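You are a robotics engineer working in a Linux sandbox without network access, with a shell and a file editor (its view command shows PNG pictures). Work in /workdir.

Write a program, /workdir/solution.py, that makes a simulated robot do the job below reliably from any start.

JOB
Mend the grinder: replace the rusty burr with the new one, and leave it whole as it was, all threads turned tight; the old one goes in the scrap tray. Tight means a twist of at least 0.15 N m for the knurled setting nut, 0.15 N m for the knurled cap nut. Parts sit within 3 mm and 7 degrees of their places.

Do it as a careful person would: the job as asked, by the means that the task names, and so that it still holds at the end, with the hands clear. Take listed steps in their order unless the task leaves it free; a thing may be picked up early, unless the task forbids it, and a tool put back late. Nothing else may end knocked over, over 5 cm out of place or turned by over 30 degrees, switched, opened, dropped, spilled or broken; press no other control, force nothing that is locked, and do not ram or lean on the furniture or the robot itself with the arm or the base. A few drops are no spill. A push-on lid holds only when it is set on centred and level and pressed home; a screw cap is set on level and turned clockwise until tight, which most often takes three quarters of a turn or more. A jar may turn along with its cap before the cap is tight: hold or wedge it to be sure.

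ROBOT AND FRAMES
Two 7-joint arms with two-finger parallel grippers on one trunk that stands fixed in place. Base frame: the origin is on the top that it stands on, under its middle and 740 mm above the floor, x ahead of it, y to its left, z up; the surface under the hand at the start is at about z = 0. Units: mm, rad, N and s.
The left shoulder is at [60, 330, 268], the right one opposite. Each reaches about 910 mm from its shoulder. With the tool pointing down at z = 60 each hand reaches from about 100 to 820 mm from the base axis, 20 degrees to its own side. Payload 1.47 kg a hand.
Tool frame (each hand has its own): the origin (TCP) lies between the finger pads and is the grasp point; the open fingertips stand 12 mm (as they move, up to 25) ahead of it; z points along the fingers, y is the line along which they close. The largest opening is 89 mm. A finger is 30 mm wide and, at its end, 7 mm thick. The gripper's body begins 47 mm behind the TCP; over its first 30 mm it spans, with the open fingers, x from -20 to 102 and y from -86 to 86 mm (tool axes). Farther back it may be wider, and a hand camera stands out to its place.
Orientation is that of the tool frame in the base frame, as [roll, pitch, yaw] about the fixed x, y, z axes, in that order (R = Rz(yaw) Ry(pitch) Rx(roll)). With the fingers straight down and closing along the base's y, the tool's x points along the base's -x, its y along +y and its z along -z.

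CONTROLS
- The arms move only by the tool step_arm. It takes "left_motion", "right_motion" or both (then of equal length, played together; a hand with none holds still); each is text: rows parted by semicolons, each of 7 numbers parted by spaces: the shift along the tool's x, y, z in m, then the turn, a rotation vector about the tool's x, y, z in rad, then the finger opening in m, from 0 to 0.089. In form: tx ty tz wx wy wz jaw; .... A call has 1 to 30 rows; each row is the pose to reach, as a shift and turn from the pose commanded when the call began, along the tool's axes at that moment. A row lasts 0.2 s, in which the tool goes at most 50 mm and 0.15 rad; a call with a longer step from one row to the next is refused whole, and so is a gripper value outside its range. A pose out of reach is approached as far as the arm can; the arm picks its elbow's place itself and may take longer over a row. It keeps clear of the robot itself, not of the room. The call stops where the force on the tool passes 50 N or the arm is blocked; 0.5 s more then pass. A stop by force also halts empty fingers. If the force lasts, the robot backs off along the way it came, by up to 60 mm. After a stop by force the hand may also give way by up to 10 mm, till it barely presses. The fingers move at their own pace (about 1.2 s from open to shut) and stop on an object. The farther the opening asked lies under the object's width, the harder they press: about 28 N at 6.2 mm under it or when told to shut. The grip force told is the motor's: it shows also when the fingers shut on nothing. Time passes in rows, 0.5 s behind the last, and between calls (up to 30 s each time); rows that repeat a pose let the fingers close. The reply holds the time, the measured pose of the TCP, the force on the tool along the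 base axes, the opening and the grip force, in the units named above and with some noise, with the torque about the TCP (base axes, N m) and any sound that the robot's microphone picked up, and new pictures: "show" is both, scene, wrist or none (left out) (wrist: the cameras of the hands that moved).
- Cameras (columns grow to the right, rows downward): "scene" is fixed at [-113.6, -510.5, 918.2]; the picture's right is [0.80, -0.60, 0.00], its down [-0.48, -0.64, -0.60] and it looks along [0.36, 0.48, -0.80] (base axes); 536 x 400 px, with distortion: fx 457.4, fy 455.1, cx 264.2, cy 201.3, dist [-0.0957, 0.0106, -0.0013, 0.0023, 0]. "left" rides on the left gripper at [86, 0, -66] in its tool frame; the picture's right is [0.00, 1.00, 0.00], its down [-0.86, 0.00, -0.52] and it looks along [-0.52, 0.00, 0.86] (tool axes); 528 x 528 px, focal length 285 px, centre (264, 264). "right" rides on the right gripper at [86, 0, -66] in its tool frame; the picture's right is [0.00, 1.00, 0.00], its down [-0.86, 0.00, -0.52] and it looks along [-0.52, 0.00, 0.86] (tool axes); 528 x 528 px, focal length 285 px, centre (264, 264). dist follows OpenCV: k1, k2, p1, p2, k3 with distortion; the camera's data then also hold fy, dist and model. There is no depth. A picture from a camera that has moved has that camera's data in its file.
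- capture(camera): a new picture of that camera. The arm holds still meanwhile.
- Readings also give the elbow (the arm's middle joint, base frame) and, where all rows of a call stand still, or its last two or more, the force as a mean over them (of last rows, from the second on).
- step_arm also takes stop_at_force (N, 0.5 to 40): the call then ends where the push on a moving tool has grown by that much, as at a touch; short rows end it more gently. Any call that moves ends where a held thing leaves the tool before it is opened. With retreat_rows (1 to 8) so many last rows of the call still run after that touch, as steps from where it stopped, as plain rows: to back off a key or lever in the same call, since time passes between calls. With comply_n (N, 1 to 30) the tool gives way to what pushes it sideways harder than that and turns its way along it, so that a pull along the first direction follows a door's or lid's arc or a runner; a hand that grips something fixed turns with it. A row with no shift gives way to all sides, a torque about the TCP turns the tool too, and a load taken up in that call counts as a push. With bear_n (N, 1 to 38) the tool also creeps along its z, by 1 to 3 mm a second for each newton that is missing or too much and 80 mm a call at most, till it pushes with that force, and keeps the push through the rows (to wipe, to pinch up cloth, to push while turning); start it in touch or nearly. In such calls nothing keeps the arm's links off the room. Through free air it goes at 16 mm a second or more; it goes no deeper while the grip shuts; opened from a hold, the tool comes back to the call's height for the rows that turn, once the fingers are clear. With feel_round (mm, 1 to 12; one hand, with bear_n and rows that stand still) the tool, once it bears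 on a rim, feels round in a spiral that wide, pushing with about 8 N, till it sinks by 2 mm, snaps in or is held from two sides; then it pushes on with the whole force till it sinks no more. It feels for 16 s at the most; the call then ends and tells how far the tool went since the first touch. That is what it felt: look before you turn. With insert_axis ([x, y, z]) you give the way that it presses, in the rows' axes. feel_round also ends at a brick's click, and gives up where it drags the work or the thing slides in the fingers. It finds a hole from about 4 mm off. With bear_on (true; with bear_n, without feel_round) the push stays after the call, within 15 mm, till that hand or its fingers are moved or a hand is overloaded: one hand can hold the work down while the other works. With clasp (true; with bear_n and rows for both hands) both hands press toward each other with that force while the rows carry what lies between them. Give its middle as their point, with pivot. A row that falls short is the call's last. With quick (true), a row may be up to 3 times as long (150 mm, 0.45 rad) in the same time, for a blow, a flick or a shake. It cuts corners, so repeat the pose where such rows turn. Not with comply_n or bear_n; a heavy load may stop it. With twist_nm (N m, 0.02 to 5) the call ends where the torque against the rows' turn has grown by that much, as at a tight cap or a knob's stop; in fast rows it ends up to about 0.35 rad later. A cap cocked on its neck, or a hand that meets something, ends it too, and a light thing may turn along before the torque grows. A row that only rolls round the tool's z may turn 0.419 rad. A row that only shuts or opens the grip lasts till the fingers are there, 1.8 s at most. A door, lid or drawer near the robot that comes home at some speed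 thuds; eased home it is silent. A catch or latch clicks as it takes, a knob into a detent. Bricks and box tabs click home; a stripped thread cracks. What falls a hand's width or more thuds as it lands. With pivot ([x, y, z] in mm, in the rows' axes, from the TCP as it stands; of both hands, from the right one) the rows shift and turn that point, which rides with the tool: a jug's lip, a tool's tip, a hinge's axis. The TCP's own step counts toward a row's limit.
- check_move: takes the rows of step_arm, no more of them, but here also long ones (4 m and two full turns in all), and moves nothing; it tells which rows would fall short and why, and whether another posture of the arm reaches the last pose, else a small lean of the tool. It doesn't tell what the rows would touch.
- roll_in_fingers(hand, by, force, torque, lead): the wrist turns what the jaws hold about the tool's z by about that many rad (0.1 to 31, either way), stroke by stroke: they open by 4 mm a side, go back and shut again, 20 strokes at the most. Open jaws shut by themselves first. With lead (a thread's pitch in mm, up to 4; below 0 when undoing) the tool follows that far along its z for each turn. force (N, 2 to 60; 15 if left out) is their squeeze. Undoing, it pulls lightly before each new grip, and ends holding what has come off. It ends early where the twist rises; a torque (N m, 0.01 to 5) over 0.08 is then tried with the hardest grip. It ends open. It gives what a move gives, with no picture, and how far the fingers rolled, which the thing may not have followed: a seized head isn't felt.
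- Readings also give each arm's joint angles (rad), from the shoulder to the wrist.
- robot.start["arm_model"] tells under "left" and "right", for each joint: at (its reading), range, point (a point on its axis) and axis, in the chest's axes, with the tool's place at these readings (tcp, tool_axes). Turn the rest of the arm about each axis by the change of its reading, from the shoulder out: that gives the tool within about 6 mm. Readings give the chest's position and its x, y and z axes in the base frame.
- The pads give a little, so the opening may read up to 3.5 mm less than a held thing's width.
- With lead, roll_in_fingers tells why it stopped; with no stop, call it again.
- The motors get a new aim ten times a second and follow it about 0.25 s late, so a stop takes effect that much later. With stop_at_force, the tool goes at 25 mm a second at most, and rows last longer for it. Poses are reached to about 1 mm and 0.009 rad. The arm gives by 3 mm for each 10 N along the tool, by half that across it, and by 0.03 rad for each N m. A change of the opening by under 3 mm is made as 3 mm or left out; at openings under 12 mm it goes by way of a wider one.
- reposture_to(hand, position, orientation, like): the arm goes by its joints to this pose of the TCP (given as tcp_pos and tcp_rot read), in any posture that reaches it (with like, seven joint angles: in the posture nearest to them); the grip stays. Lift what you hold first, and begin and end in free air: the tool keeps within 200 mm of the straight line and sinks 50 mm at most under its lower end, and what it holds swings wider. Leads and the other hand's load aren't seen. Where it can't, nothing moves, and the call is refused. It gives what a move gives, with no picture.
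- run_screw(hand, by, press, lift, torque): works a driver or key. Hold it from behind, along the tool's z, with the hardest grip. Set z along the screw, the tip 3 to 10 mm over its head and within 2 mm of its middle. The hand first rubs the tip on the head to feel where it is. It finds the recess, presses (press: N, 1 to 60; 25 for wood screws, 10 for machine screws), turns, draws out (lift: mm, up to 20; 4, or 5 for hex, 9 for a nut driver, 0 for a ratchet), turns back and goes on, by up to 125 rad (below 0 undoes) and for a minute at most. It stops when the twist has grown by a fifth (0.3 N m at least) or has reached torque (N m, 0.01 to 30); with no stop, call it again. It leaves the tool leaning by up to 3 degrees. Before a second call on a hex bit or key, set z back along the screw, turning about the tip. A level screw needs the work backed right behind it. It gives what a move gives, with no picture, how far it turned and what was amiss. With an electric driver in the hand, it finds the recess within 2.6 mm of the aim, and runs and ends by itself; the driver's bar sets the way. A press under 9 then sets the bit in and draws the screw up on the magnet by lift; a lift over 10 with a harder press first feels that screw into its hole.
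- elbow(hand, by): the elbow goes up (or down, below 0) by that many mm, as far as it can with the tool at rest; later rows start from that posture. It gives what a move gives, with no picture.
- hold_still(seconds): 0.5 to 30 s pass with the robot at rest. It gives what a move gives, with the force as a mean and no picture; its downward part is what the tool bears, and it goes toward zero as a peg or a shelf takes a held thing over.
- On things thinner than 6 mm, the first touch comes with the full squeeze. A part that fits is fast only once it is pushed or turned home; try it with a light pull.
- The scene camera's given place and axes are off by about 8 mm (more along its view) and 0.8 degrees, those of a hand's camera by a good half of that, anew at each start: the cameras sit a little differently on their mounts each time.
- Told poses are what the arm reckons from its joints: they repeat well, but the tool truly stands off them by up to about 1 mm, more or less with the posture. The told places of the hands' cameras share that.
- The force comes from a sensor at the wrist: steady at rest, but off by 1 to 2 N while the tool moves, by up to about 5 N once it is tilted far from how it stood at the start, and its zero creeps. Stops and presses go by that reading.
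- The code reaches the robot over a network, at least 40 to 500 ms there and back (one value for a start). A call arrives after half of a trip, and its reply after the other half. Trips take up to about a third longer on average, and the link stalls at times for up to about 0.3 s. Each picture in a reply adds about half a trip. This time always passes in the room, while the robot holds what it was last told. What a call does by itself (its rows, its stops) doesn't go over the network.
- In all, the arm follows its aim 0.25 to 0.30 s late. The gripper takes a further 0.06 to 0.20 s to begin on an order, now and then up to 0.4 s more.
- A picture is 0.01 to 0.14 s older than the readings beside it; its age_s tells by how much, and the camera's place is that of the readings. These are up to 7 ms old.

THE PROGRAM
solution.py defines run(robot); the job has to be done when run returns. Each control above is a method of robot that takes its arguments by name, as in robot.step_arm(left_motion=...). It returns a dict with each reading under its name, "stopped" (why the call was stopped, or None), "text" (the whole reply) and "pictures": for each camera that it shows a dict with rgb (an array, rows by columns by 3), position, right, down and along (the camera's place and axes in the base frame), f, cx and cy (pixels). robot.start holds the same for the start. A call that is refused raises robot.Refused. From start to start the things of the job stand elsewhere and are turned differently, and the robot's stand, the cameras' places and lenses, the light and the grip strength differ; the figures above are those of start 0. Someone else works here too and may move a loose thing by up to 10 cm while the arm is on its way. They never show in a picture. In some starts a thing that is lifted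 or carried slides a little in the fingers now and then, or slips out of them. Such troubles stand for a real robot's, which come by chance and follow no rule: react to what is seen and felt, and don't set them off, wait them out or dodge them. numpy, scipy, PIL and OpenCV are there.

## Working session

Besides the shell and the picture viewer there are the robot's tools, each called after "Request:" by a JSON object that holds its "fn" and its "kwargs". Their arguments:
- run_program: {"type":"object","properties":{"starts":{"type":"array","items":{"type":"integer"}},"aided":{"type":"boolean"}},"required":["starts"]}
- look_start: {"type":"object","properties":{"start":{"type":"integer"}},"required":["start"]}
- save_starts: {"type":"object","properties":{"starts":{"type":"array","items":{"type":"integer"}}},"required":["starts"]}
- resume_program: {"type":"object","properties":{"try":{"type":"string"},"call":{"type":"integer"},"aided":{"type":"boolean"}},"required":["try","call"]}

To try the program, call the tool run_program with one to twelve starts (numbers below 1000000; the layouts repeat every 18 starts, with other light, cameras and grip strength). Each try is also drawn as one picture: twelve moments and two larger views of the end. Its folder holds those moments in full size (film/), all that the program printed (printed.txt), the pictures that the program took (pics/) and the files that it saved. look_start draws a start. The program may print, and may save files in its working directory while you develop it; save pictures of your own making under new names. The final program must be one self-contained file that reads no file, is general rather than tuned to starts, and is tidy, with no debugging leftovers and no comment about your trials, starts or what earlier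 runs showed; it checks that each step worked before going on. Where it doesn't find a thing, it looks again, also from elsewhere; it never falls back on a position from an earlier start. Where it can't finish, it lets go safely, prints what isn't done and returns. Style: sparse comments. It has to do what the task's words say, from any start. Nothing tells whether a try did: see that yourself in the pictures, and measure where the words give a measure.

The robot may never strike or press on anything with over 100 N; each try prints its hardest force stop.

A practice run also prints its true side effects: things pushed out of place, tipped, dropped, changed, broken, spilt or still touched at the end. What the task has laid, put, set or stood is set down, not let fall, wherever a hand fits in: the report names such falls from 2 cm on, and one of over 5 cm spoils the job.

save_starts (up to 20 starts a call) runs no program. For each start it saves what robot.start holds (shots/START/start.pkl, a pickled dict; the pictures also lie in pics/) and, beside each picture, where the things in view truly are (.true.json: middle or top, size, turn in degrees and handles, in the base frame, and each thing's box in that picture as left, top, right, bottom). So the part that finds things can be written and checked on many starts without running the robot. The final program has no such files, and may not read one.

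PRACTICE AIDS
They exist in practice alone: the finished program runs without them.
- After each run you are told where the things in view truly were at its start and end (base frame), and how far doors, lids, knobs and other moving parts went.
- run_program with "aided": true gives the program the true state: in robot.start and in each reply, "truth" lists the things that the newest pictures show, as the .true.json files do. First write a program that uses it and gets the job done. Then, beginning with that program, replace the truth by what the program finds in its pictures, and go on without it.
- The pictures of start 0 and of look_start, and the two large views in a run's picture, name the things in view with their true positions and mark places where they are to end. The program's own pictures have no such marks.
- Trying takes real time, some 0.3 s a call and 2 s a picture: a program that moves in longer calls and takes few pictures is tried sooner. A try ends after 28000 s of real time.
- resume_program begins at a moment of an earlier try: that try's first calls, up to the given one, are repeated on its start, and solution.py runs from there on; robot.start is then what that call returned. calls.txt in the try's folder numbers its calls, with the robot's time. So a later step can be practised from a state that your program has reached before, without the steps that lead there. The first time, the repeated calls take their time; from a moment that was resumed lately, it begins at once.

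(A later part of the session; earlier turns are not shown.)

View /workdir/v/a.png

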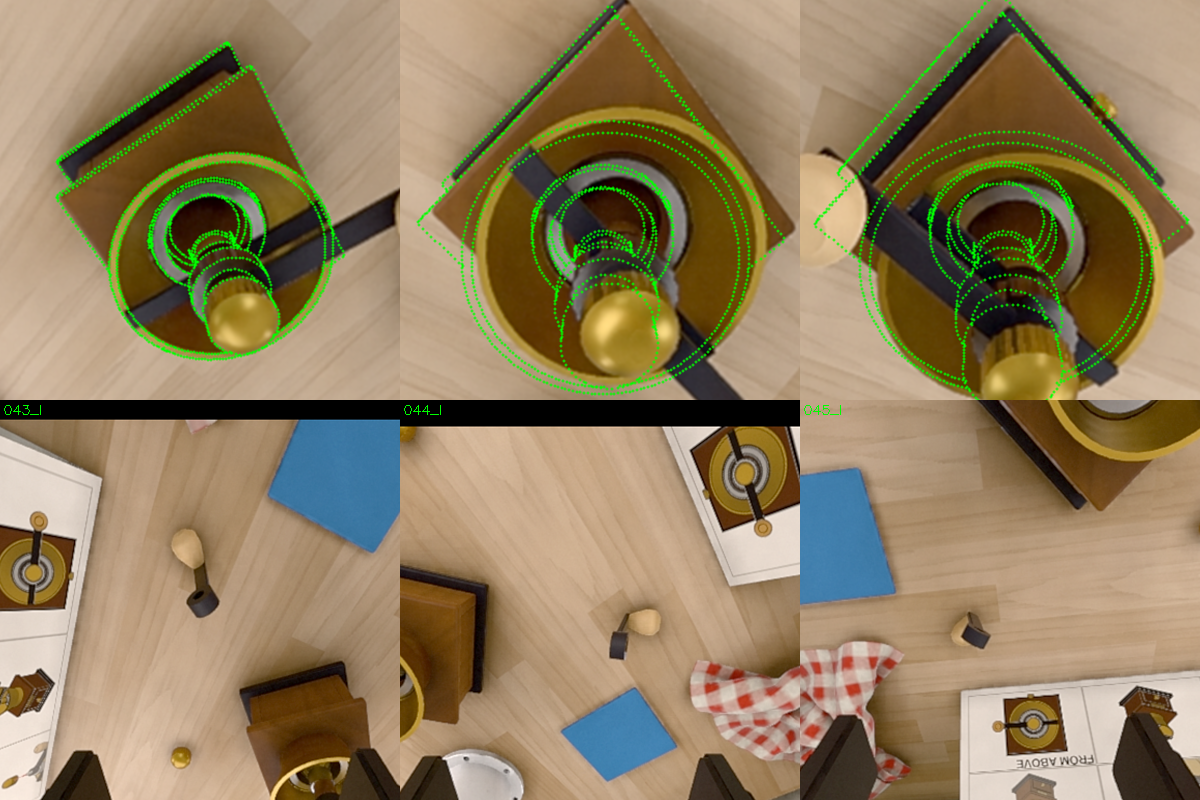

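```bash
cd /workdir; wc -l src/*.py; cat src/d_find.py
```

```text
  202 src/a_geo.py
   96 src/b_parts.py
  148 src/c_view.py
  152 src/d_find.py
  332 src/e_hand.py
  852 src/f_job.py
   73 src/z_debug.py
 1855 total
def search(view, shape, around, radius, hidden_by=(), keep=4):
    """The best fit of an upright shape near a point, as (score, pose)."""
    scale = np.linalg.norm(around - view.camera.p) / view.f
    tile = min(radius, 60 * scale)
    shifts, peaks = disc_of_shifts(tile, 1.5 * scale), []
    for offset in disc_of_shifts(radius + 0.7 * tile, 1.4 * tile) if radius > tile else [np.zeros(3)]:
        if view.sample(view.frame, view.project(around + offset + 20 * UP)):
            scores = view.scan(shape.core, upright(around + offset), shifts, 1.0, hidden_by=hidden_by)
            peaks.append((scores.max(), around + offset + shifts[scores.argmax()]))
    peaks.sort(key=lambda peak: -peak[0])
    fits = [fit_upright(view, shape, p, hidden_by) for value, p in peaks[:keep] if value > 0.6 * peaks[0][0]]
    return max(fits, key=lambda fit: fit[0], default=(0.0, upright(around)))


def fit_upright(view, shape, p, hidden_by=()):
    solids, pose = shape.solids, upright(p)
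    if shape.period:
        shifts = disc_of_shifts(3, 1)
        pose = max((upright(p, yaw) for yaw in np.arange(0, shape.period, 0.05)),
                   key=lambda trial: view.scan(shape.extras, trial, shifts, 1.0, 3.0, hidden_by).max())
        pose = upright(p + shifts[view.scan(solids, pose, shifts, 1.0, hidden_by=hidden_by).argmax()], pose.yaw)
    pose = refine([view], solids, pose, [3, 3, 0.3, 0, 0, 0.05 * bool(shape.period)], hidden_by=hidden_by)
    return view.score(solids, pose, hidden_by), pose


def calibrate(views, solids, pose, mount):
    """Fit the camera's mount and the grinder's pose together, from views round the grinder."""
    shifts = np.vstack([disc_of_shifts(12, 1) + z * UP for z in (-6, -3, 0, 3, 6)])
    poses = []
    for view in views:
        rough = Pose(pose.p + shifts[view.scan(solids, pose, shifts, hidden_by=BOX_WALLS).argmax()], pose.R)
        poses.append(refine([view], solids, rough, [5, 5, 5, 0.01, 0.01, 0.03], hidden_by=BOX_WALLS))
    x, freedom = np.zeros(12), np.array([5, 5, 5, 0.012, 0.012, 0.012, 10, 10, 0.3, 0, 0, 0.1])

    def unpack(x):
        return mount.nudged((x * freedom)[:6]), pose.nudged((x * freedom)[6:])

    def residuals(x, matches, tolerance):
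        on_tool, grinder = unpack(x)
        return np.concatenate([x] + [misfit(v, m, grinder, v.tool @ on_tool, tolerance) for v, m in zip(views, matches)])

    for reach, tolerance in ((2.0, 20.0), (2.0, 0.6), (1.5, 0.6)):
        matches = [v.match(solids, p, reach, BOX_WALLS) for v, p in zip(views, poses)]
        x = least_squares(residuals, x, method="lm", args=(matches, tolerance)).x
        poses = [unpack(x)[1]] * len(views)
        for view in views:
            view.set_mount(unpack(x)[0])
    return unpack(x)


def find_patch(view, colour, z, size):
    """The pose of a plain coloured rectangle of about this size, if the view shows it whole."""
    mask = cv2.morphologyEx(view.coloured(colour) & view.open, cv2.MORPH_OPEN, np.ones((7, 7), np.uint8))
    for outline in cv2.findContours(mask, cv2.RETR_EXTERNAL, cv2.CHAIN_APPROX_NONE)[0]:
        points = view.on_level(outline[:, 0], z)[:, :2].astype(np.float32)
        middle, sides, angle = cv2.minAreaRect(points)
        if np.allclose(sorted(sides), size, atol=20) and cv2.contourArea(points) > 0.7 * sides[0] * sides[1]:
            return upright(at(middle, 0), math.radians(angle + 90 * (sides[1] > sides[0])))
    return None


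def outline_of(part):
    """The solids by which a part is known however it is turned about its own axis."""
    return part.solids if part.shape is CRANK else part.shape.core


def middle_of(part, pose):
    """The point on the ground under the middle of a part's round body."""
    return at(pose.place(part.middle), pose.place(part.points)[:, 2].min())


def rest_poses(part):
    """The ways in which a part can rest on the origin, in one list for each side that may be down."""
    for rest in ((0, 0, 0), *part.shape.rests):
        pose = Pose(np.zeros(3), turn(rest))
        pose = Pose(-middle_of(part, pose), pose.R)
        is_round = abs(pose.R[2, 2]) > 0.999 and part.shape is not CRANK
        yield [upright(np.zeros(3), yaw) @ pose for yaw in np.arange(0, 2 * PI, 7 if is_round else 3.6 / np.ptp(part.points))]


def guesses(views, part, places, rise=0.5, tile=100):
    """The best fits, as (score, pose), of a part that rests in any way on any of these places."""
    solids, spacing, found = outline_of(part), max(3.0, np.ptp(part.points) / 18), []
    tiles = np.unique(views[0].project(places) // tile, axis=0, return_inverse=True)[1].ravel()
    for group in (places[tiles == k] for k in np.unique(tiles)):
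        middle = group.mean(axis=0)
        blur = max(1.0, round(1.2 * views[0].f / np.linalg.norm(middle - views[0].camera.p) * 2) / 2)
        for poses in rest_poses(part):
            scores = np.array([sum(view.scan(solids, upright(middle) @ pose, group - middle, blur, spacing) for view in views)
                               for pose in poses])
            k, i = np.unravel_index(scores.argmax(), scores.shape)
            found.append((scores[k, i], upright(group[i]) @ poses[k]))
    found.sort(key=lambda fit: -fit[0])
    return sorted((settle(views, part, pose, rise) for _, pose in found[:6 if spacing > 3 else 10]), key=lambda fit: -fit[0])


def settle(views, part, pose, rise):
    """Refine the pose of a part that rests anyhow; gives (score, pose)."""
    solids, middle = outline_of(part), part.points.mean(axis=0)
    centred = [Placed(solid, upright(-middle)) for solid in solids]
    pose = pose @ upright(middle)
    for _ in range(2):
        pose = refine(views, centred, pose, [3, 3, rise, 0.03 * rise, 0.03 * rise, 0.15])
    return np.mean([view.score(centred, pose) for view in views]), pose @ upright(-middle)


def echo(views, part, pose):
    """How well a part fits half its size away from a pose, as it does where the fit rests on some long edge."""
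    angles = np.linspace(0, 2 * PI, 100)
    ring = np.ptp(part.points) / 2 * np.c_[np.cos(angles), np.sin(angles), 0 * angles]
    return np.mean([view.scan(outline_of(part), pose, ring, spacing=1.5) for view in views], axis=0).max()


class Table:
    """A map of the table top that tells where bare wood has been seen."""

    CELL = 5.0
    CORNER = np.array([-100.0, -800.0])

    def __init__(self):
        x, y = np.meshgrid(np.arange(180), np.arange(320), indexing="ij")
        self.points = np.stack([x, y, 0 * x], -1) * self.CELL + at(self.CORNER, 0)
        self.bare = np.zeros(x.shape, bool)

    def cells(self, points):
        index = np.clip(np.round((points[..., :2] - self.CORNER) / self.CELL), 0, np.array(self.bare.shape) - 1).astype(int)
        return index[..., 0], index[..., 1]

    def add(self, view):
        self.bare |= view.sample(view.coloured("wood") & view.open, view.project(self.points)) > 0

    def disc(self, middle, radius):
        return np.linalg.norm(self.points[..., :2] - middle[:2], axis=-1) < radius

    def crowding(self, ground, known):
        """A measure of how much points run into, or come near, the known things and whatever is not ground."""
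        depth = cv2.distanceTransform((~ground).astype(np.uint8), cv2.DIST_L2, 5) * self.CELL
        foreign = np.where(depth > self.CELL, 20 + 3 * depth, 0).clip(0, 270).astype(np.float32)
        wall = np.flatnonzero(ground.sum(axis=1) > 8).max()
        foreign[wall:] = 1000
        heights = foreign.copy()
        for points in known:
            np.maximum.at(heights, self.cells(points), points[:, 2])
        near, wide = (cv2.dilate(heights, cv2.getStructuringElement(cv2.MORPH_ELLIPSE, (n, n))) for n in (3, 11))

        def measure(points):
            cells, z = self.cells(points), np.maximum(points[:, 2], MAT_TOP)
            if (foreign[cells] - z).max() > 50:
                return math.inf
            into, by, around = (np.clip(h - z, 0, 15) for h in (heights[cells], near[cells], wide[cells] * 1.15 - 1))
            return 20 * into.max() + 20 * math.sqrt(into.sum()) + 6 * math.sqrt(by.sum()) + 2 * math.sqrt(around.sum())
        return measure
```

```bash
cd /workdir; cat src/a_geo.py src/b_parts.py src/c_view.py
```

```text
import math
from collections import namedtuple
from contextlib import suppress
from dataclasses import dataclass, replace
from functools import cached_property
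from itertools import product

import cv2
import numpy as np
from scipy.optimize import least_squares
from scipy.spatial.transform import Rotation

PI = math.pi
UP = np.array([0.0, 0.0, 1.0])


def wrap(angle, period=2 * PI):
    return (angle + period / 2) % period - period / 2


def turn(vector):
    return Rotation.from_rotvec(vector).as_matrix()


def rot_z(angle):
    return turn([0, 0, angle])


def rot_y(angle):
    return turn([0, angle, 0])


def at(xy, z):
    return np.array([xy[0], xy[1], z], float)


def flat_distance(a, b):
    return math.hypot(a[0] - b[0], a[1] - b[1])


class Pose(namedtuple("Pose", "p R")):
    """A frame: its origin p (mm) and its axes R."""

    def __matmul__(self, other):
        return Pose(self.p + self.R @ other.p, self.R @ other.R)

    def inverse(self):
        return Pose(-self.R.T @ self.p, self.R.T)

    def place(self, points):
        return np.asarray(points, float) @ self.R.T + self.p

    def local(self, points):
        return (np.asarray(points, float) - self.p) @ self.R

    def nudged(self, by):
        return Pose(self.p + by[:3], turn(by[3:]) @ self.R)

    @property
    def yaw(self):
        return math.atan2(self.R[1, 0], self.R[0, 0])

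    @property
    def tilt(self):
        return math.acos(np.clip(self.R[2, 2], -1, 1))


def upright(p, yaw=0.0):
    return Pose(np.array(p, float), rot_z(yaw))


def facing(heading, lean=0.0):
    """Tool axes with the fingers down and the camera toward the heading; a lean lowers the camera's side."""
    return rot_z(heading) @ rot_y(lean) @ np.diag([1.0, -1.0, -1.0])


ORIGIN = upright([0, 0, 0])


# ---------------------------------------------------------------- shapes

class Lathe:
    """A solid of revolution: a closed (radius, height) outline, outside going up."""

    def __init__(self, outline):
        self.outline = np.array(outline, float)
        mask = np.zeros((int(self.outline[:, 1].max() * 4) + 8, int(self.outline[:, 0].max() * 4) + 8), np.uint8)
        cv2.fillPoly(mask, [np.round(self.outline * 4 + [0, 3]).astype(np.int32)], 1)
        self.mask = cv2.erode(mask, np.ones((5, 5), np.uint8)) > 0

    def contains(self, q):
        row = np.clip(q[..., 2] * 4 + 3.5, 0, self.mask.shape[0] - 1).astype(int)
        col = np.minimum(np.hypot(q[..., 0], q[..., 1]) * 4 + 0.5, self.mask.shape[1] - 1).astype(int)
        return self.mask[row, col]

    def cloud(self, spacing):
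        for a, b in zip(self.outline, np.roll(self.outline, -1, 0)):
            for r, z in np.linspace(a, b, int(np.linalg.norm(b - a) / spacing) + 1, endpoint=False):
                t = np.linspace(0, 2 * PI, int(2 * PI * r / spacing) + 1, endpoint=False)
                yield np.c_[r * np.cos(t), r * np.sin(t), z + 0 * t]

    def edges(self, eye, spacing):
        reach, bearing = math.hypot(eye[0], eye[1]) + 1e-6, math.atan2(eye[1], eye[0])
        sides = np.roll(self.outline, -1, 0) - self.outline
        normals = sides[:, ::-1] * [1, -1] / np.linalg.norm(sides, axis=1)[:, None]
        for i, (r, z) in enumerate(self.outline):
            if r > 0:
                a = np.linspace(0, 2 * PI, max(16, int(2 * PI * r / spacing)), endpoint=False)
                before, after = (n[0] * (reach * np.cos(a - bearing) - r) + n[1] * (eye[2] - z) > 0
                                 for n in (normals[i - 1], normals[i]))
                a = a[(before | after) if normals[i - 1] @ normals[i] < 0.6 else (before != after)]
                yield np.c_[r * np.cos(a), r * np.sin(a), z + 0 * a], np.c_[-np.sin(a), np.cos(a), 0 * a]
            if normals[i, 0] > 0.05:
                c = (r - normals[i, 1] * (eye[2] - z) / normals[i, 0]) / reach
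                n = max(1, round(np.linalg.norm(sides[i]) / spacing))
                line = self.outline[i] + np.outer((np.arange(n) + 0.5) / n, sides[i])
                for a in (bearing + math.acos(c), bearing - math.acos(c)) if abs(c) < 1 else ():
                    spoke = np.array([[math.cos(a), math.sin(a), 0], UP])
                    yield line @ spoke, np.tile(sides[i] @ spoke / np.linalg.norm(sides[i]), (n, 1))


class Block:
    def __init__(self, low, high):
        self.low, self.high = np.array(low, float), np.array(high, float)

    def contains(self, points):
        return np.all((points > self.low + 0.5) & (points < self.high - 0.5), axis=-1)

    def cloud(self, spacing):
        axes = [np.linspace(a, b, int((b - a) / spacing) + 2) for a, b in zip(self.low, self.high)]
        grid = np.stack(np.meshgrid(*axes), -1).reshape(-1, 3)
        yield grid[((grid == self.low) | (grid == self.high)).any(axis=1)]

    def corners(self):
        return np.array([[x, y, z] for x in (self.low[0], self.high[0])
                         for y in (self.low[1], self.high[1]) for z in (self.low[2], self.high[2])])

    def edges(self, eye, spacing):
        for k in range(3):
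            n = int((self.high[k] - self.low[k]) / spacing / 1.5)
            line = np.outer((np.arange(n) + 0.5) / max(n, 1), np.eye(3)[k] * (self.high - self.low))
            for corner in self.corners():
                fronts = np.where(corner == self.low, eye < corner, eye > corner)
                if corner[k] == self.low[k] and np.delete(fronts, k).any():
                    yield corner + line, np.tile(np.eye(3)[k], (n, 1))


class Placed:
    def __init__(self, solid, pose):
        self.solid, self.pose = solid, pose

    def contains(self, points):
        return self.solid.contains(self.pose.local(points))

    def cloud(self, spacing):
        return map(self.pose.place, self.solid.cloud(spacing))

    def edges(self, eye, spacing):
        for points, tangents in self.solid.edges(self.pose.local(eye), spacing):
            yield self.pose.place(points), tangents @ self.pose.R.T


def cloud(solids, spacing=4.0):
    """Points on the surfaces of the solids."""
    return np.vstack([points for solid in solids for points in solid.cloud(spacing)])


def visible_edges(solids, eye, spacing=2.0, hidden_by=()):
    """Points and tangents of the edges and outlines that an eye sees, in the solids' frame."""
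    found = [e for solid in solids for e in solid.edges(eye, spacing)]
    points, tangents = (np.vstack(x) for x in zip(*found))
    rays = eye - points
    rays /= np.linalg.norm(rays, axis=1)[:, None]
    steps = np.r_[0, np.arange(1, 16, 1.0), np.arange(16, 130, 2.0)]
    probes = points[:, None] + rays[:, None] * steps[:, None]
    clear = ~np.any([s.contains(probes).any(axis=1) for s in (*solids, *hidden_by)], axis=0)
    return points[clear], tangents[clear]


def square(half, z0, z1):
    return Block([-half, -half, z0], [half, half, z1])


def tube(inner, outer, z0, z1):
    return Lathe([(inner, z0), (outer, z0), (outer, z1), (inner, z1)])


def fingertip(opening):
    """How far the fingertips stand ahead of the TCP."""
    return math.sqrt(55 ** 2 - (opening / 2 - 8.9) ** 2) - 29.5


def finger_blocks(opening):
    """The fingers and their links in the tool frame, padded outward."""
    tip, gap = fingertip(opening), opening / 2
    blocks = []
    for inner, outer, half, z0, z1 in ((gap - 0.3, gap + 8.5, 16, tip - 20, tip + 1),
                                       (gap - 0.3, gap + 13, 16, tip - 45, tip - 12),
                                       (gap - 0.3, gap + 25, 19, tip - 62, tip - 36),
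                                       (min(gap, 12), gap + 48, 19, -50, tip - 52)):
        blocks += [Block([-half, inner, z0], [half, outer, z1]), Block([-half, -outer, z0], [half, -inner, z1])]
    return blocks
# ---------------------------------------------------------------- the grinder and its parts

@dataclass(eq=False)
class Shape:
    core: list                  # solids round the z axis
    extras: tuple = ()
    period: float = 0.0         # the turn after which it looks the same; 0 if it is round
    rests: tuple = ()           # the turns by which it can lie fallen over
    waists: tuple = ()          # the places, with their widths, where it can be taken then
    girth: float = 45.0         # and with which opening

    @property
    def solids(self):
        return [*self.core, *self.extras]


BOX = Shape([tube(21.7, 28.6, 80, 93.5),
             Lathe([(0, 80), (5.1, 80), (5.1, 155.7), (4.2, 156.5), (4.2, 179.6), (2.9, 181), (0, 181)])],
            (square(59.7, 0, 9), square(55.7, 72, 80)), PI / 2)
BOX_WALLS = [square(51, 0, 80)]
BOX_TOP, SHAFT_TOP, CLEAR_HEIGHT = 80.0, 181.0, 206.0
TRAY_FLOOR, MAT_TOP = 4.0, 6.0
TRAY = [Block([-65, -55, 0], [65, 55, TRAY_FLOOR])] + [Block(low, high) for s in (-63, 63) for low, high in (
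    ([s - 2, -55, 0], [s + 2, 55, 26]), ([-65, s * 53 / 63 - 2, 0], [65, s * 53 / 63 + 2, 26]))]
MAT = [square(55, 0, MAT_TOP)]

SIDE, OVER = (0, PI / 2, 0), (0, PI, 0)
BURR = Shape([Lathe([(5.5, 0), (18.1, 0), (10.9, 20), (10.8, 34), (6.5, 34), (5.5, 32.5)])],
             rests=((0, 1.8, 0), OVER), waists=[((0, 0, 35.5), 21.5), ((0, 0, 0), 36)], girth=52)
SLEEVE = Shape([tube(6.4, 9.5, 0, 16)], rests=(SIDE,), waists=[((0, 0, 8), 19)], girth=38)
HOPPER = Shape([Lathe([(30, 0), (34, 0), (34, 13.5), (50, 50), (46.6, 50), (30, 13.5)]), tube(6.4, 11.8, 50, 67)],
               (Block([-48.7, -5, 50], [48.7, 5, 54.6]),), PI, ((0, 1.26, 0), (0, 2.75, 0), OVER),
               [((0, 0, 2), 68), ((0, 0, 65), 24)], 89)
SETTING_NUT = Shape([tube(5.8, 16, 0, 11)], rests=(SIDE,), waists=[((0, 0, 5.5), 32)], girth=50)
KNOB = Lathe([(0, 4), (5.5, 4), (12.3, 23.5), (10.7, 31.6), (6.6, 35), (0, 35)])
CRANK = Shape([tube(4.8, 11, 0, 12)], (Block([10, -6, 0.5], [77, 6, 4.2]), Placed(KNOB, upright([72, 0, 0]))),
              2 * PI, ((1.28, 0, 0), (-1.28, 0, 0), (0, -2.85, 0)), [((72, 0, 25), 24)])
CAP_NUT = Shape([Lathe([(4.8, 0), (13.1, 0), (13.1, 13), (11.5, 16), (8, 18.7), (3.5, 19.7), (0, 20), (0, 13), (4.8, 13)])],
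                rests=(SIDE, OVER), waists=[((0, 0, 7), 26)])


STEEL, BRASS, RUST, BLACK = (-0.1, -0.15, -0.2), (0.15, 1.15, -0.55), (0.73, 1.2, -1.25), (0.0, 0.0, -1.15)


@dataclass(eq=False)
class Part:
    name: str
    shape: Shape
    tint: tuple
    seat: float             # height of its foot in the whole grinder
    radius: float
    width: float            # between the fingers
    tip: float              # height of the fingertips over its foot
    lean: float = 0.0       # of the tool, so that the shaft passes the palm
    pitch: float = 0.0
    drag: float = 0.0       # the turn by which the nut above takes it along
    yaw: float = 0.0        # as it stands on the grinder
    home_yaw: float = None  # as it stood there at first
    pose: Pose = None       # where it was last seen loose
    lost: bool = False
    misses: int = 0         # how often it has failed to go on the shaft

    def __post_init__(self):
        self.solids = self.shape.solids
        self.points = cloud(self.solids)
        self.middle = cloud(self.shape.core)[:, 2].max() / 2 * UP
        self.thread = 6 * self.pitch

    @property
    def seated(self):
        return upright(self.seat * UP, self.yaw)

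    def upended(self, pose):
        return pose @ Pose(2 * self.middle, turn(OVER))

    def unlike(self, tints):
        """How far tints lie from the part's own; up to 2 they are much the same."""
        return np.linalg.norm((tints - self.tint) / (0.17, 0.35, 0.5), axis=-1)


def grinder_parts():
    return [Part("rusty burr", BURR, RUST, 80, 18, 21.5, 22, lean=0.44),
            Part("spacer sleeve", SLEEVE, BRASS, 114, 9.5, 19, 2.5),
            Part("hopper", HOPPER, BRASS, 80, 50, 24, 52),
            Part("setting nut", SETTING_NUT, STEEL, 147, 16, 32, 1.8, pitch=1.5),
            Part("crank", CRANK, BLACK, 158, 11, 22, 2.0, drag=0.13),
            Part("cap nut", CAP_NUT, BRASS, 170, 13, 26, 2.0, pitch=1.25)]


def stack(parts):
    """The round solids of the grinder with these parts on it."""
    return BOX.core + [Placed(solid, part.seated) for part in parts for solid in part.shape.core]


def assembly(parts):
    return BOX.solids + [Placed(solid, part.seated) for part in parts for solid in part.solids]
# ---------------------------------------------------------------- pictures

class View:
    """A hand camera's picture, with the poses of the camera and the tool."""

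    def __init__(self, picture, tool, mount, opening):
        self.rgb = np.asarray(picture["rgb"], np.float32)
        self.f, self.centre = picture["f"], np.array([picture["cx"], picture["cy"]]) - 0.5
        self.tool, self.opening = tool, opening
        tone = np.sqrt(self.rgb / max(np.percentile(self.rgb[:300].mean(axis=2), 70), 20.0) + 0.01)
        self.tone = cv2.GaussianBlur(tone, (0, 0), 0.8)
        self.fields = {}
        self.frame = np.zeros(self.rgb.shape[:2], np.uint8)
        self.frame[3:470, 3:-3] = 1
        self.set_mount(mount)

    def set_mount(self, mount):
        self.camera = self.tool @ mount
        self.open = self.frame.copy()
        for block in finger_blocks(self.opening):
            hull = cv2.convexHull(np.round(self.project(self.tool.place(block.corners()))).astype(np.int32))
            cv2.fillConvexPoly(self.open, hull, 0)

    def project(self, points, camera=None):
        q = (camera or self.camera).local(points)
        return q[..., :2] / np.maximum(q[..., 2:], 1.0) * self.f + self.centre

    def on_level(self, pixels, z):
        pixels = np.asarray(pixels, float)
        rays = np.concatenate([(pixels - self.centre) / self.f, np.ones_like(pixels[..., :1])], -1) @ self.camera.R.T
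        return self.camera.p + rays * (z - self.camera.p[2]) / np.minimum(rays[..., 2:], -1e-3)

    def sample(self, image, pixels):
        h, w = image.shape[:2]
        return image[np.clip(pixels[..., 1] + 0.5, 0, h - 1).astype(int), np.clip(pixels[..., 0] + 0.5, 0, w - 1).astype(int)]

    def shows(self, points):
        return self.sample(self.open, self.project(points)) > 0

    def cover(self, points, place):
        """Leave out the pixels in which these points stand before a place."""
        reach = np.linalg.norm(points - self.camera.p, axis=1)
        near = reach < np.linalg.norm(place - self.camera.p) - 10
        for pixel, far in zip(self.project(points[near]).round().astype(int), reach[near]):
            cv2.circle(self.open, pixel, int(3 * self.f / far) + 1, 0, -1)

    @cached_property
    def hues(self):
        """Warmth, yellowness and brightness of each pixel."""
        r, g, b = np.log(cv2.blur(self.rgb, (3, 3)) + 4).transpose(2, 0, 1)
        return np.stack([r - g, g - b, g], axis=-1)

    @cached_property
    def tints(self):
        """The hues, taken against that of the table's wood."""
        woody = (abs(self.hues[..., :2] - (0.22, 0.3)) < (0.14, 0.2)).all(axis=-1) & (self.open > 0)
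        return self.hues - np.median(self.hues[woody], axis=0)

    def coloured(self, colour):
        """A mask of the red, blue or wood coloured pixels."""
        warm, yellow, bright = (self.tints if colour == "wood" else self.hues).transpose(2, 0, 1)
        if colour == "red":
            return ((warm > 0.75) & ((yellow < 0.5 * warm) | (warm > 1.4))).astype(np.uint8)
        if colour == "blue":
            return (warm + yellow < -0.5).astype(np.uint8)
        other = (abs(warm - 0.03) > 0.11) | (abs(yellow - 0.06) > 0.2) | (bright < -0.9) | (warm + yellow < -0.17)
        return 1 - cv2.morphologyEx(other.astype(np.uint8), cv2.MORPH_CLOSE, np.ones((5, 5), np.uint8))

    def field(self, blur):
        """Edge direction at each pixel as a doubled angle; near unit length on a clear edge."""
        if blur not in self.fields:
            smooth = cv2.GaussianBlur(self.tone, (0, 0), blur)
            gx, gy = (cv2.Sobel(smooth, cv2.CV_32F, *d) / 8 for d in ((1, 0), (0, 1)))
            xx, yy, xy = (gx * gx).sum(2), (gy * gy).sum(2), (gx * gy).sum(2)
            floor = (0.035 / math.hypot(blur, 1.2)) ** 2
            self.fields[blur] = ((xx - yy + 2j * xy) / (xx + yy + floor)).astype(np.complex64)
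        return self.fields[blur]

    def edges(self, solids, pose, spacing=2.0, hidden_by=()):
        """The visible edge points in the solids' frame, their pixels and their normals in the picture."""
        points, tangents = visible_edges(solids, pose.local(self.camera.p), spacing, hidden_by)
        pixels = self.project(pose.place(points))
        along = self.project(pose.place(points + 0.2 * tangents)) - pixels
        normals = along[:, ::-1] * [1, -1] / (np.linalg.norm(along, axis=1)[:, None] + 1e-9)
        return points, pixels, normals

    def agreement(self, pixels, normals, blur=0.5):
        """How well the picture's edges run as the given ones do, from about 0 to 1."""
        wanted = (normals[:, 0] - 1j * normals[:, 1]) ** 2
        seen = self.sample(self.open, pixels)
        total = ((self.sample(self.field(blur), pixels) * wanted).real * seen).sum(-1)
        return total / np.maximum(seen.sum(-1), 0.6 * len(normals) + 1e-9)

    def score(self, solids, pose, hidden_by=()):
        return float(self.agreement(*self.edges(solids, pose, 1.5, hidden_by)[1:]))

    def scan(self, solids, pose, shifts, blur=0.5, spacing=2.5, hidden_by=()):
        """The score of the solids at each of many shifts from a pose."""
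        points, _, normals = self.edges(solids, pose, spacing, hidden_by)
        placed = pose.place(points)
        return np.concatenate([self.agreement(self.project(placed + part[:, None]), normals, blur)
                               for part in np.array_split(shifts, 1 + len(shifts) // 1500)])

    def match(self, solids, pose, reach, hidden_by=()):
        """For each edge point, the nearest strong edge across it in the picture."""
        points, pixels, normals = self.edges(solids, pose, 1.5, hidden_by)
        steps = np.arange(-reach - 1.5, reach + 1.6, 0.5)
        line = (pixels[:, None] + normals[:, None] * steps[:, None]).astype(np.float32)
        if not len(line):
            return points, pixels, normals, np.zeros(0)
        tones = cv2.remap(self.tone, line[..., 0], line[..., 1], cv2.INTER_CUBIC) ** 2
        slope = np.linalg.norm(tones[:, 2:] - tones[:, :-2], axis=2)
        a, b, c = slope[:, :-2], slope[:, 1:-1], slope[:, 2:]
        steps = steps[2:-2]
        merit = np.where((b >= a) & (b > c), np.sqrt(b) * np.exp(-0.5 * (steps / reach) ** 2), 0)
        rows, best = np.arange(len(b)), merit.argmax(axis=1)
        a, b, c = a[rows, best], b[rows, best], c[rows, best]
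        offset = steps[best] + 0.25 * (a - c) / np.minimum(a - 2 * b + c, -1e-9)
        good = (merit[rows, best] > 0) & self.sample(self.open, line).all(axis=1)
        pixels = pixels + normals * np.clip(offset, -reach, reach)[:, None]
        return points[good], pixels[good], normals[good], (b / np.hypot(b, 0.04))[good] ** 2


def misfit(view, matches, pose, camera=None, tolerance=0.6):
    points, pixels, normals, weights = matches
    r = ((view.project(pose.place(points), camera) - pixels) * normals).sum(axis=1)
    return weights * np.sign(r) * np.sqrt(np.log1p((r / tolerance) ** 2)) * tolerance / 0.6


def refine(views, solids, pose, freedom, frame=ORIGIN, hidden_by=()):
    """Fit a pose to the pictures; freedom tells how far it may shift and turn along the frame's axes."""
    start, freedom, x = frame.inverse() @ pose, np.array(freedom, float), np.zeros(6)
    for reach in (3.0, 2.0, 1.5):
        matches = [v.match(solids, pose, reach, hidden_by) for v in views]

        def residuals(x):
            trial = frame @ start.nudged(x * freedom)
            return np.concatenate([x] + [misfit(v, m, trial) for v, m in zip(views, matches)])

        x = least_squares(residuals, x, method="lm", max_nfev=80).x
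        pose = frame @ start.nudged(x * freedom)
    return pose


def disc_of_shifts(radius, step):
    g = np.arange(-int(radius / step), int(radius / step) + 1) * float(step)
    shifts = np.array([[x, y, 0] for x in g for y in g])
    return shifts[np.linalg.norm(shifts, axis=1) <= radius]
```

```bash
cd /workdir; cat src/e_hand.py
```

```text
# ---------------------------------------------------------------- hands

class Setback(Exception):
    """A step did not work and may be tried again."""


class OutOfReach(Setback):
    pass


class Missing(Setback):
    pass


WRIST = np.array([0, 0, -247.0])
OFF_WALL = 465.0            # farther ahead the hand has no room to turn
ELBOW_OUT = [1.2, -1.2, -1.0, 2.1, -1.0, 1.9, 0.0]
ELBOW_UP = [1.1, -0.35, 0.0, 2.2, 0.0, 1.3, 0.0]
BODY = [Block([-20, -60, -80], [20, 60, -47]), Block([-42, -54, -280], [42, 54, -80]),
        Block([20, -18, -110], [102, 18, -47]), Block([-64, -22, -130], [-42, 22, -80])]
BODY_POINTS = cloud(BODY, 12)


def camera_pose(picture):
    axes = np.c_[picture["right"], picture["down"], picture["along"]]
    return Pose(np.array(picture["position"], float), Rotation.from_matrix(axes).as_matrix())


def turn_between(a, b):
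    return Rotation.from_matrix(a.T @ b).as_rotvec()


def heading_of(axes):
    return math.atan2(axes[1, 0], axes[0, 0])


def lean_of(axes):
    return -math.asin(axes[2, 0])


def grip_pose(part, foot, axes):
    """The tool's pose for a standing part; leaning fingers take a low one with their lower corners."""
    slope = -axes[2, 0]
    slide = math.copysign(10, slope) if part.tip < 10 and abs(slope) > 0.2 else 0.0
    height = max(part.tip, 1.5 + 15 * abs(slope) - slide * slope)
    return Pose(foot + height * UP - axes @ [slide, 0, fingertip(part.width)], axes)


def side_grips(part):
    """The tool's poses for taking a fallen part by its sides or its ends, but for those that it or the ground bars."""
    pose, shape = part.pose, part.shape
    points, axis = pose.place(cloud(outline_of(part), 3.0)), pose.R[:, 2]
    ground = max(points[:, 2].min(), 0)
    ways = list(product(shape.waists, np.arange(0, 2 * PI, PI / 6 if abs(axis[2]) > 0.98 else PI)))
    if abs(axis[2]) < 0.4:
        ways += product([(part.middle, 2 * part.middle[2] + 2 * part.radius * abs(axis[2]))], (-PI / 2, PI / 2))
    slide = 13 * (np.ptp(points[:, 2]) < 14)    # only the lower corners of the fingertips reach a part so low
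    for ((waist, width), twist), lean in product(ways, np.arange(-1.0, 0.9, 0.1)):
        R, waist = facing(math.atan2(axis[1], axis[0]) + twist, lean), pose.place(waist)
        depth = min(7, (waist[2] - ground - 1.5 - (15 - slide) * abs(math.sin(lean))) / math.cos(lean))
        grip = Pose(waist + R @ [-math.copysign(slide, lean), 0, depth - fingertip(width)], R)
        stages = [(width + 3, 0)] + [(shape.girth, rise) for rise in (0, 15, 30)]
        droops = shape is CRANK and abs(R[:, 1] @ pose.R[:, 0]) < 0.7
        if depth > 2.5 and not droops and grip.place(BODY_POINTS)[:, 2].min() > ground + 10 and not any(
                block.contains(grip.local(points - rise * UP)).any()
                for opening, rise in stages for block in BODY + finger_blocks(opening)):
            yield grip


def tipping(part, grip):
    """The least tilt at which a grip can set a fallen part down, with a fall counted as more; and the lean for it."""
    hold, leans = grip.inverse() @ part.pose, np.arange(-1.0, 0.46, 0.05)
    ups = -np.c_[np.sin(leans), 0 * leans, np.cos(leans)]
    cosines = np.clip(ups @ hold.R[:, 2], -1, 1)
    fall = (ups @ hold.place(part.points).T).min(axis=1) + 15 * abs(ups[:, 0]) - fingertip(part.width) * ups[:, 2]
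    tilts = np.arccos(abs(cosines) if part.shape is SLEEVE else cosines) + 0.04 * np.maximum(fall - 8, 0)
    return max(tilts.min(), 0.2), leans[tilts.argmin()]


class Hand:
    STROKE = 2.8            # the wrist rolls this far to either side

    def __init__(self, robot, name):
        self.robot, self.name = robot, name
        self.side = 1 if name == "left" else -1
        self.shoulder = np.add(robot.start["arm_model"][name]["point"][0], robot.start["chest position"])
        self.other_shoulder = self.shoulder * [1, -1, 1]
        self.read(robot.start)
        self.pose, self.jaw = self.measured, 89.0
        self.told_mount = self.mount = self.measured.inverse() @ camera_pose(robot.start["pictures"][name])
        self.calibrated = False
        self.part = self.hold = self.gripped = None
        self.tare, self.blocked, self.shortfalls = np.zeros(3), [], 0

    def read(self, reply):
        def own(key):
            return np.array(reply[f"{self.name}_{key}"], float)

        self.measured = Pose(own("tcp_pos"), Rotation.from_euler("xyz", own("tcp_rot")).as_matrix())
        self.force = own("mean force" if f"{self.name}_mean force" in reply else "ft_force")
        self.torque, self.opening, self.joints = own("torque"), float(own("opening")), own("joint angles")
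        self.roll, self.wound = self.side * self.joints[6], abs(self.joints[2]) > 1.1

    def look(self):
        return View(self.robot.capture(camera=self.name)["pictures"][self.name], self.measured, self.mount, self.opening)

    def bearing(self, p):
        return np.arctan2(p[..., 1] - self.shoulder[1], p[..., 0] - self.shoulder[0])

    def span(self, wrist):
        return np.linalg.norm(wrist - self.shoulder, axis=-1)

    def strain(self, wrist):
        """How far a place for the wrist lies outside the range in which this arm works well."""
        span = self.span(wrist)
        return max(0, 2 * (300 - span), 5 * (span - 640)) + 5 * max(0, 170 - flat_distance(wrist, self.other_shoulder))

    def points(self, opening):
        """Points on the hand and on what it holds, in the tool frame."""
        held = [self.hold.place(self.part.points[::3])] if self.part else []
        return np.vstack([BODY_POINTS, cloud(finger_blocks(opening), 9), *held])

    def motion(self, rows):
        text = ";".join(" ".join(f"{x:.5f}" for x in (*shift / 1000, *spin, jaw / 1000)) for shift, spin, jaw in rows)
        return {f"{self.name}_motion": text}

    def rows(self, poses):
        """Rows for a run of poses, whose turns may add up to more than half a circle."""
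        rows, last = [], np.zeros(3)
        for pose in poses:
            spin = turn_between(self.pose.R, pose.R)
            last = min(spin, spin * (1 - 2 * PI / (np.linalg.norm(spin) + 1e-9)), key=lambda v: np.linalg.norm(v - last))
            rows.append((self.pose.local(pose.p), last, self.jaw))
        return rows

    def send(self, rows, **options):
        """Play rows of (shift, turn, jaw) and keep track of the commanded pose; tells if a touch ended them."""
        try:
            reply = self.robot.step_arm(**self.motion(rows), **options)
        except self.robot.Refused as refusal:
            raise Setback(f"a move was refused: {refusal}")
        self.read(reply)
        start, (shift, spin, self.jaw), stopped = self.pose, rows[-1], reply["stopped"] or ""
        goal = start @ Pose(shift, turn(spin))
        error, slant = self.measured.p - goal.p, turn_between(goal.R, self.measured.R)
        short = np.linalg.norm(error) > 5 or np.linalg.norm(slant) > 0.08
        if "on the row's line" in stopped:
            way = (goal.p - start.p) / max(np.linalg.norm(goal.p - start.p), 1e-6)
            self.pose = Pose(goal.p + way * (error @ way), goal.R)
        elif stopped or short:
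            self.pose = self.measured
        elif np.linalg.norm(self.force) < 2.5 and abs(self.torque[2]) < 0.05:
            self.pose = Pose(goal.p + 0.2 * error, goal.R @ turn(0.2 * slant))
        else:
            self.pose = goal
        if self.part and ("left the tool" in stopped or self.opening < self.gripped - 7):
            part, self.part = self.part, None
            part.pose, part.lost = upright(at(self.held.p, 0)), True
            raise Setback(f"the {part.name} has left the {self.name} hand")
        if "as much as was asked" in stopped or "by the amount asked" in stopped:
            return True
        if stopped or short:
            self.shortfalls += 1
            raise Setback(f"the {self.name} arm {stopped}") if stopped else OutOfReach(f"the {self.name} arm fell short")
        if np.linalg.norm(shift) > 30:
            self.shortfalls = 0
        return False

    def follow(self, poses, rest=0, **options):
        poses = poses + poses[-1:] * rest
        for first in range(0, len(poses), 20):
            if self.send(self.rows(poses[first:first + 20]), **options):
                return True
        return False

    def line(self, start, goal, swing=0.0, step=45.0):
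        """Poses along a straight line, on which the tool swings about the vertical by so much."""
        rest = turn_between(start.R, rot_z(-swing) @ goal.R)
        n = math.ceil(max(np.linalg.norm(goal.p - start.p) / step, (abs(swing) + np.linalg.norm(rest)) / 0.135, 1))
        return [Pose(start.p + t * (goal.p - start.p), rot_z(t * swing) @ start.R @ turn(t * rest))
                for t in np.arange(1, n + 1) / n]

    def move(self, goal, step=45.0, rest=0, **options):
        return self.follow(self.line(self.pose, goal, step=step), rest, **options)

    def shift(self, by, **options):
        return self.move(Pose(self.pose.p + by, self.pose.R), **options)

    def set_jaw(self, opening):
        self.send([(np.zeros(3), np.zeros(3), opening)] * 3)

    def spin(self, angle, rise=0.0, rate=0.41, about=np.zeros(3), rest=0, **options):
        """Roll the downward tool anticlockwise about a point in its frame."""
        calls = 1 + int(abs(angle) / rate / 26)
        n = 1 + int(abs(angle) / rate / calls)
        shares = np.minimum(np.arange(1, n + rest + 1) / n, 1) / calls
        rows = [(about - rot_z(-t * angle) @ about - t * rise * UP, -t * angle * UP, self.jaw) for t in shares]
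        return any(self.send(rows, **options) for _ in range(calls))

    def regrip(self, p, roll):
        """Let go, roll the wrist back about this point and grip again."""
        part, self.part = self.part, None
        shift, angle, jaw = self.pose.local(p), roll - self.roll, part.width + 9
        n = math.ceil(abs(angle) / 0.41)
        rows = [(shift * UP, np.zeros(3), 0.0), (shift * UP, np.zeros(3), jaw), (shift, np.zeros(3), jaw)]
        self.send(rows + [(shift, -angle * UP * k / n, jaw) for k in [*range(1, n + 1), n, n, n]])
        self.tare = self.force
        self.shut_on(part)

    def shut_on(self, part, anyhow=False):
        jaw = self.jaw
        self.set_jaw(0.0)
        if not (self.opening > 6 if anyhow else part.width - 4 < self.opening < part.width + 2):
            self.set_jaw(jaw)
            raise Setback(f"the fingers did not close on the {part.name}")
        self.part, self.gripped = part, self.opening

    def let_go(self, room=18.0):
        part, self.part = self.part, None
        part.pose = self.held
        self.set_jaw(min(89.0, self.gripped + room))

    def release(self):
        self.let_go()
        self.move(self.high(self.pose), step=20)

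    def lowest(self, pose):
        return pose.place(self.points(18.0))[:, 2].min()

    def high(self, pose):
        return Pose(pose.p + max(0, CLEAR_HEIGHT - self.lowest(pose)) * UP, pose.R)

    def swing_to(self, goal):
        """The turn about the vertical that brings the tool to a pose without unwinding the wrist past its end."""
        start, end = self.bearing(self.pose.p), self.bearing(goal.p)
        return wrap(goal.yaw - end) + wrap(end - start) - self.roll - wrap(self.pose.yaw - start - self.roll)

    def route(self, goal):
        """Poses that lead over all that stands on the table, round the own shoulder, off the wall and under the shelf."""
        ends = [self.high(self.pose), self.high(goal)]
        first, last = (Pose(np.minimum(pose.p, [OFF_WALL, math.inf, math.inf]), pose.R) for pose in ends)
        path = self.line(first, last, self.swing_to(goal), step=10.0)
        nearest = min(220, flat_distance(self.pose.p, self.shoulder), flat_distance(goal.p, self.shoulder))
        corners = [ends[0]] + [first] * bool(ends[0].p[0] > OFF_WALL)
        for pose in path[(len(path) - 1) % 4::4]:
            out = at(pose.p - self.shoulder, 0)
            p = pose.p + out * max(0, nearest / np.linalg.norm(out) - 1)
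            corners.append(Pose(at(p, min(p[2], 300 + 3 * max(0, 330 - p[0]))), pose.R))
        return corners + [ends[1]] * bool(ends[1].p[0] > OFF_WALL) + [goal]

    def can_reach(self, goal):
        corners = self.route(goal)
        corners = corners[:-2:1 + len(corners) // 20] + corners[-2:]
        return "fall short" not in self.robot.check_move(**self.motion(self.rows(corners)))["text"]

    def travel(self, goal):
        if flat_distance(goal.p, self.pose.p) > 25 or abs(self.swing_to(goal)) > 0.4:
            if abs(self.swing_to(goal)) > 1.2 and self.pose.R[2, 2] < -0.9995 and self.pose.p[0] < OFF_WALL:
                self.move(self.high(self.pose))
                with suppress(OutOfReach):
                    self.spin(self.swing_to(goal))
            corners = [self.pose] + self.route(goal)[:-1]
            self.follow([pose for a, b in zip(corners, corners[1:]) for pose in self.line(a, b)], rest=1)
        elif self.lowest(goal) > CLEAR_HEIGHT - 1:
            self.move(goal, rest=1)
        if self.lowest(goal) < CLEAR_HEIGHT - 1:
            self.lower(goal, 8)

    def lower(self, goal, force, slack=0.0):
        """Go down to a pose by feel; tells if the hand has touched something within the slack."""
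        touched = self.move(goal, step=5, rest=1, stop_at_force=force)
        if touched and self.measured.p[2] > goal.p[2] + slack:
            self.blocked.append(goal)
            raise Setback(f"the {self.name} hand met something on its way down")
        return touched

    def shy_away(self):
        """Tilt the wrist away from a shoulder that is close by."""
        for shoulder in (self.shoulder, self.other_shoulder):
            away = at(self.pose.place(WRIST) - shoulder, 0)
            if np.linalg.norm(away) < 250:
                tilt = turn(0.15 * np.cross(UP, away) / np.linalg.norm(away))
                self.move(Pose(self.pose.p, tilt @ self.pose.R), stop_at_force=6)

    def change_posture(self, control, **arguments):
        with suppress(self.robot.Refused):
            reply = control(hand=self.name, **arguments)
            self.read(reply)
            self.pose = self.measured
            if reply["stopped"]:
                raise Setback(f"the {self.name} arm {reply['stopped']}")

    def take_posture(self, goal, joints):
        angles = Rotation.from_matrix(goal.R).as_euler("xyz")
        self.change_posture(self.robot.reposture_to, position=goal.p.tolist(), orientation=angles.tolist(), like=joints)

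    def work_free(self):
        """Go by the joints to a pose that lies away from their limits and from the trunk."""
        p, self.shortfalls = np.maximum(self.pose.p, [150, -math.inf, 300]), 0
        self.take_posture(Pose(p, facing(self.bearing(p))), np.clip(self.joints, -2.2, 2.2).tolist())

    def raise_elbow(self):
        """A shoulder that has wound itself round is unwound where the upper arm stands straight, which moves little."""
        self.change_posture(self.robot.elbow, by=300)
        if self.wound:
            ahead = Pose(at(self.shoulder, 300), facing(-self.side * ELBOW_UP[0]))
            self.travel(ahead @ upright([478, 0, 0]))
            self.change_posture(self.robot.elbow, by=300)
            self.take_posture(ahead @ upright([380, 0, 0]), ELBOW_UP)

    def stand_by(self):
        """Go to the side with the elbow out, which turns the shoulder's housing out of the other hand's way."""
        self.raise_elbow()
        self.travel(Pose(np.array([290.0, self.side * 480.0, 400.0]), facing(0.0)))
        if not self.wound:
            self.take_posture(self.pose, ELBOW_OUT)

    def pose_for(self, foot, heading):
        """The tool's pose that stands the held part on a point, upright to within what the camera can tell."""
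        R = facing(heading, self.part.lean)
        axis = R @ self.hold.R[:, 2]
        normal = np.cross(axis, UP)
        R = turn(normal / (np.linalg.norm(normal) + 1e-9) * max(0, math.acos(np.clip(axis[2], -1, 1)) - 0.03)) @ R
        return Pose(foot - R @ self.hold.p, R)

    def heading_for(self, yaw):
        """The heading at which the held part has this yaw."""
        return yaw - (self.pose_for(np.zeros(3), 0.0) @ self.hold).yaw

    @property
    def held(self):
        return self.measured @ self.hold
```

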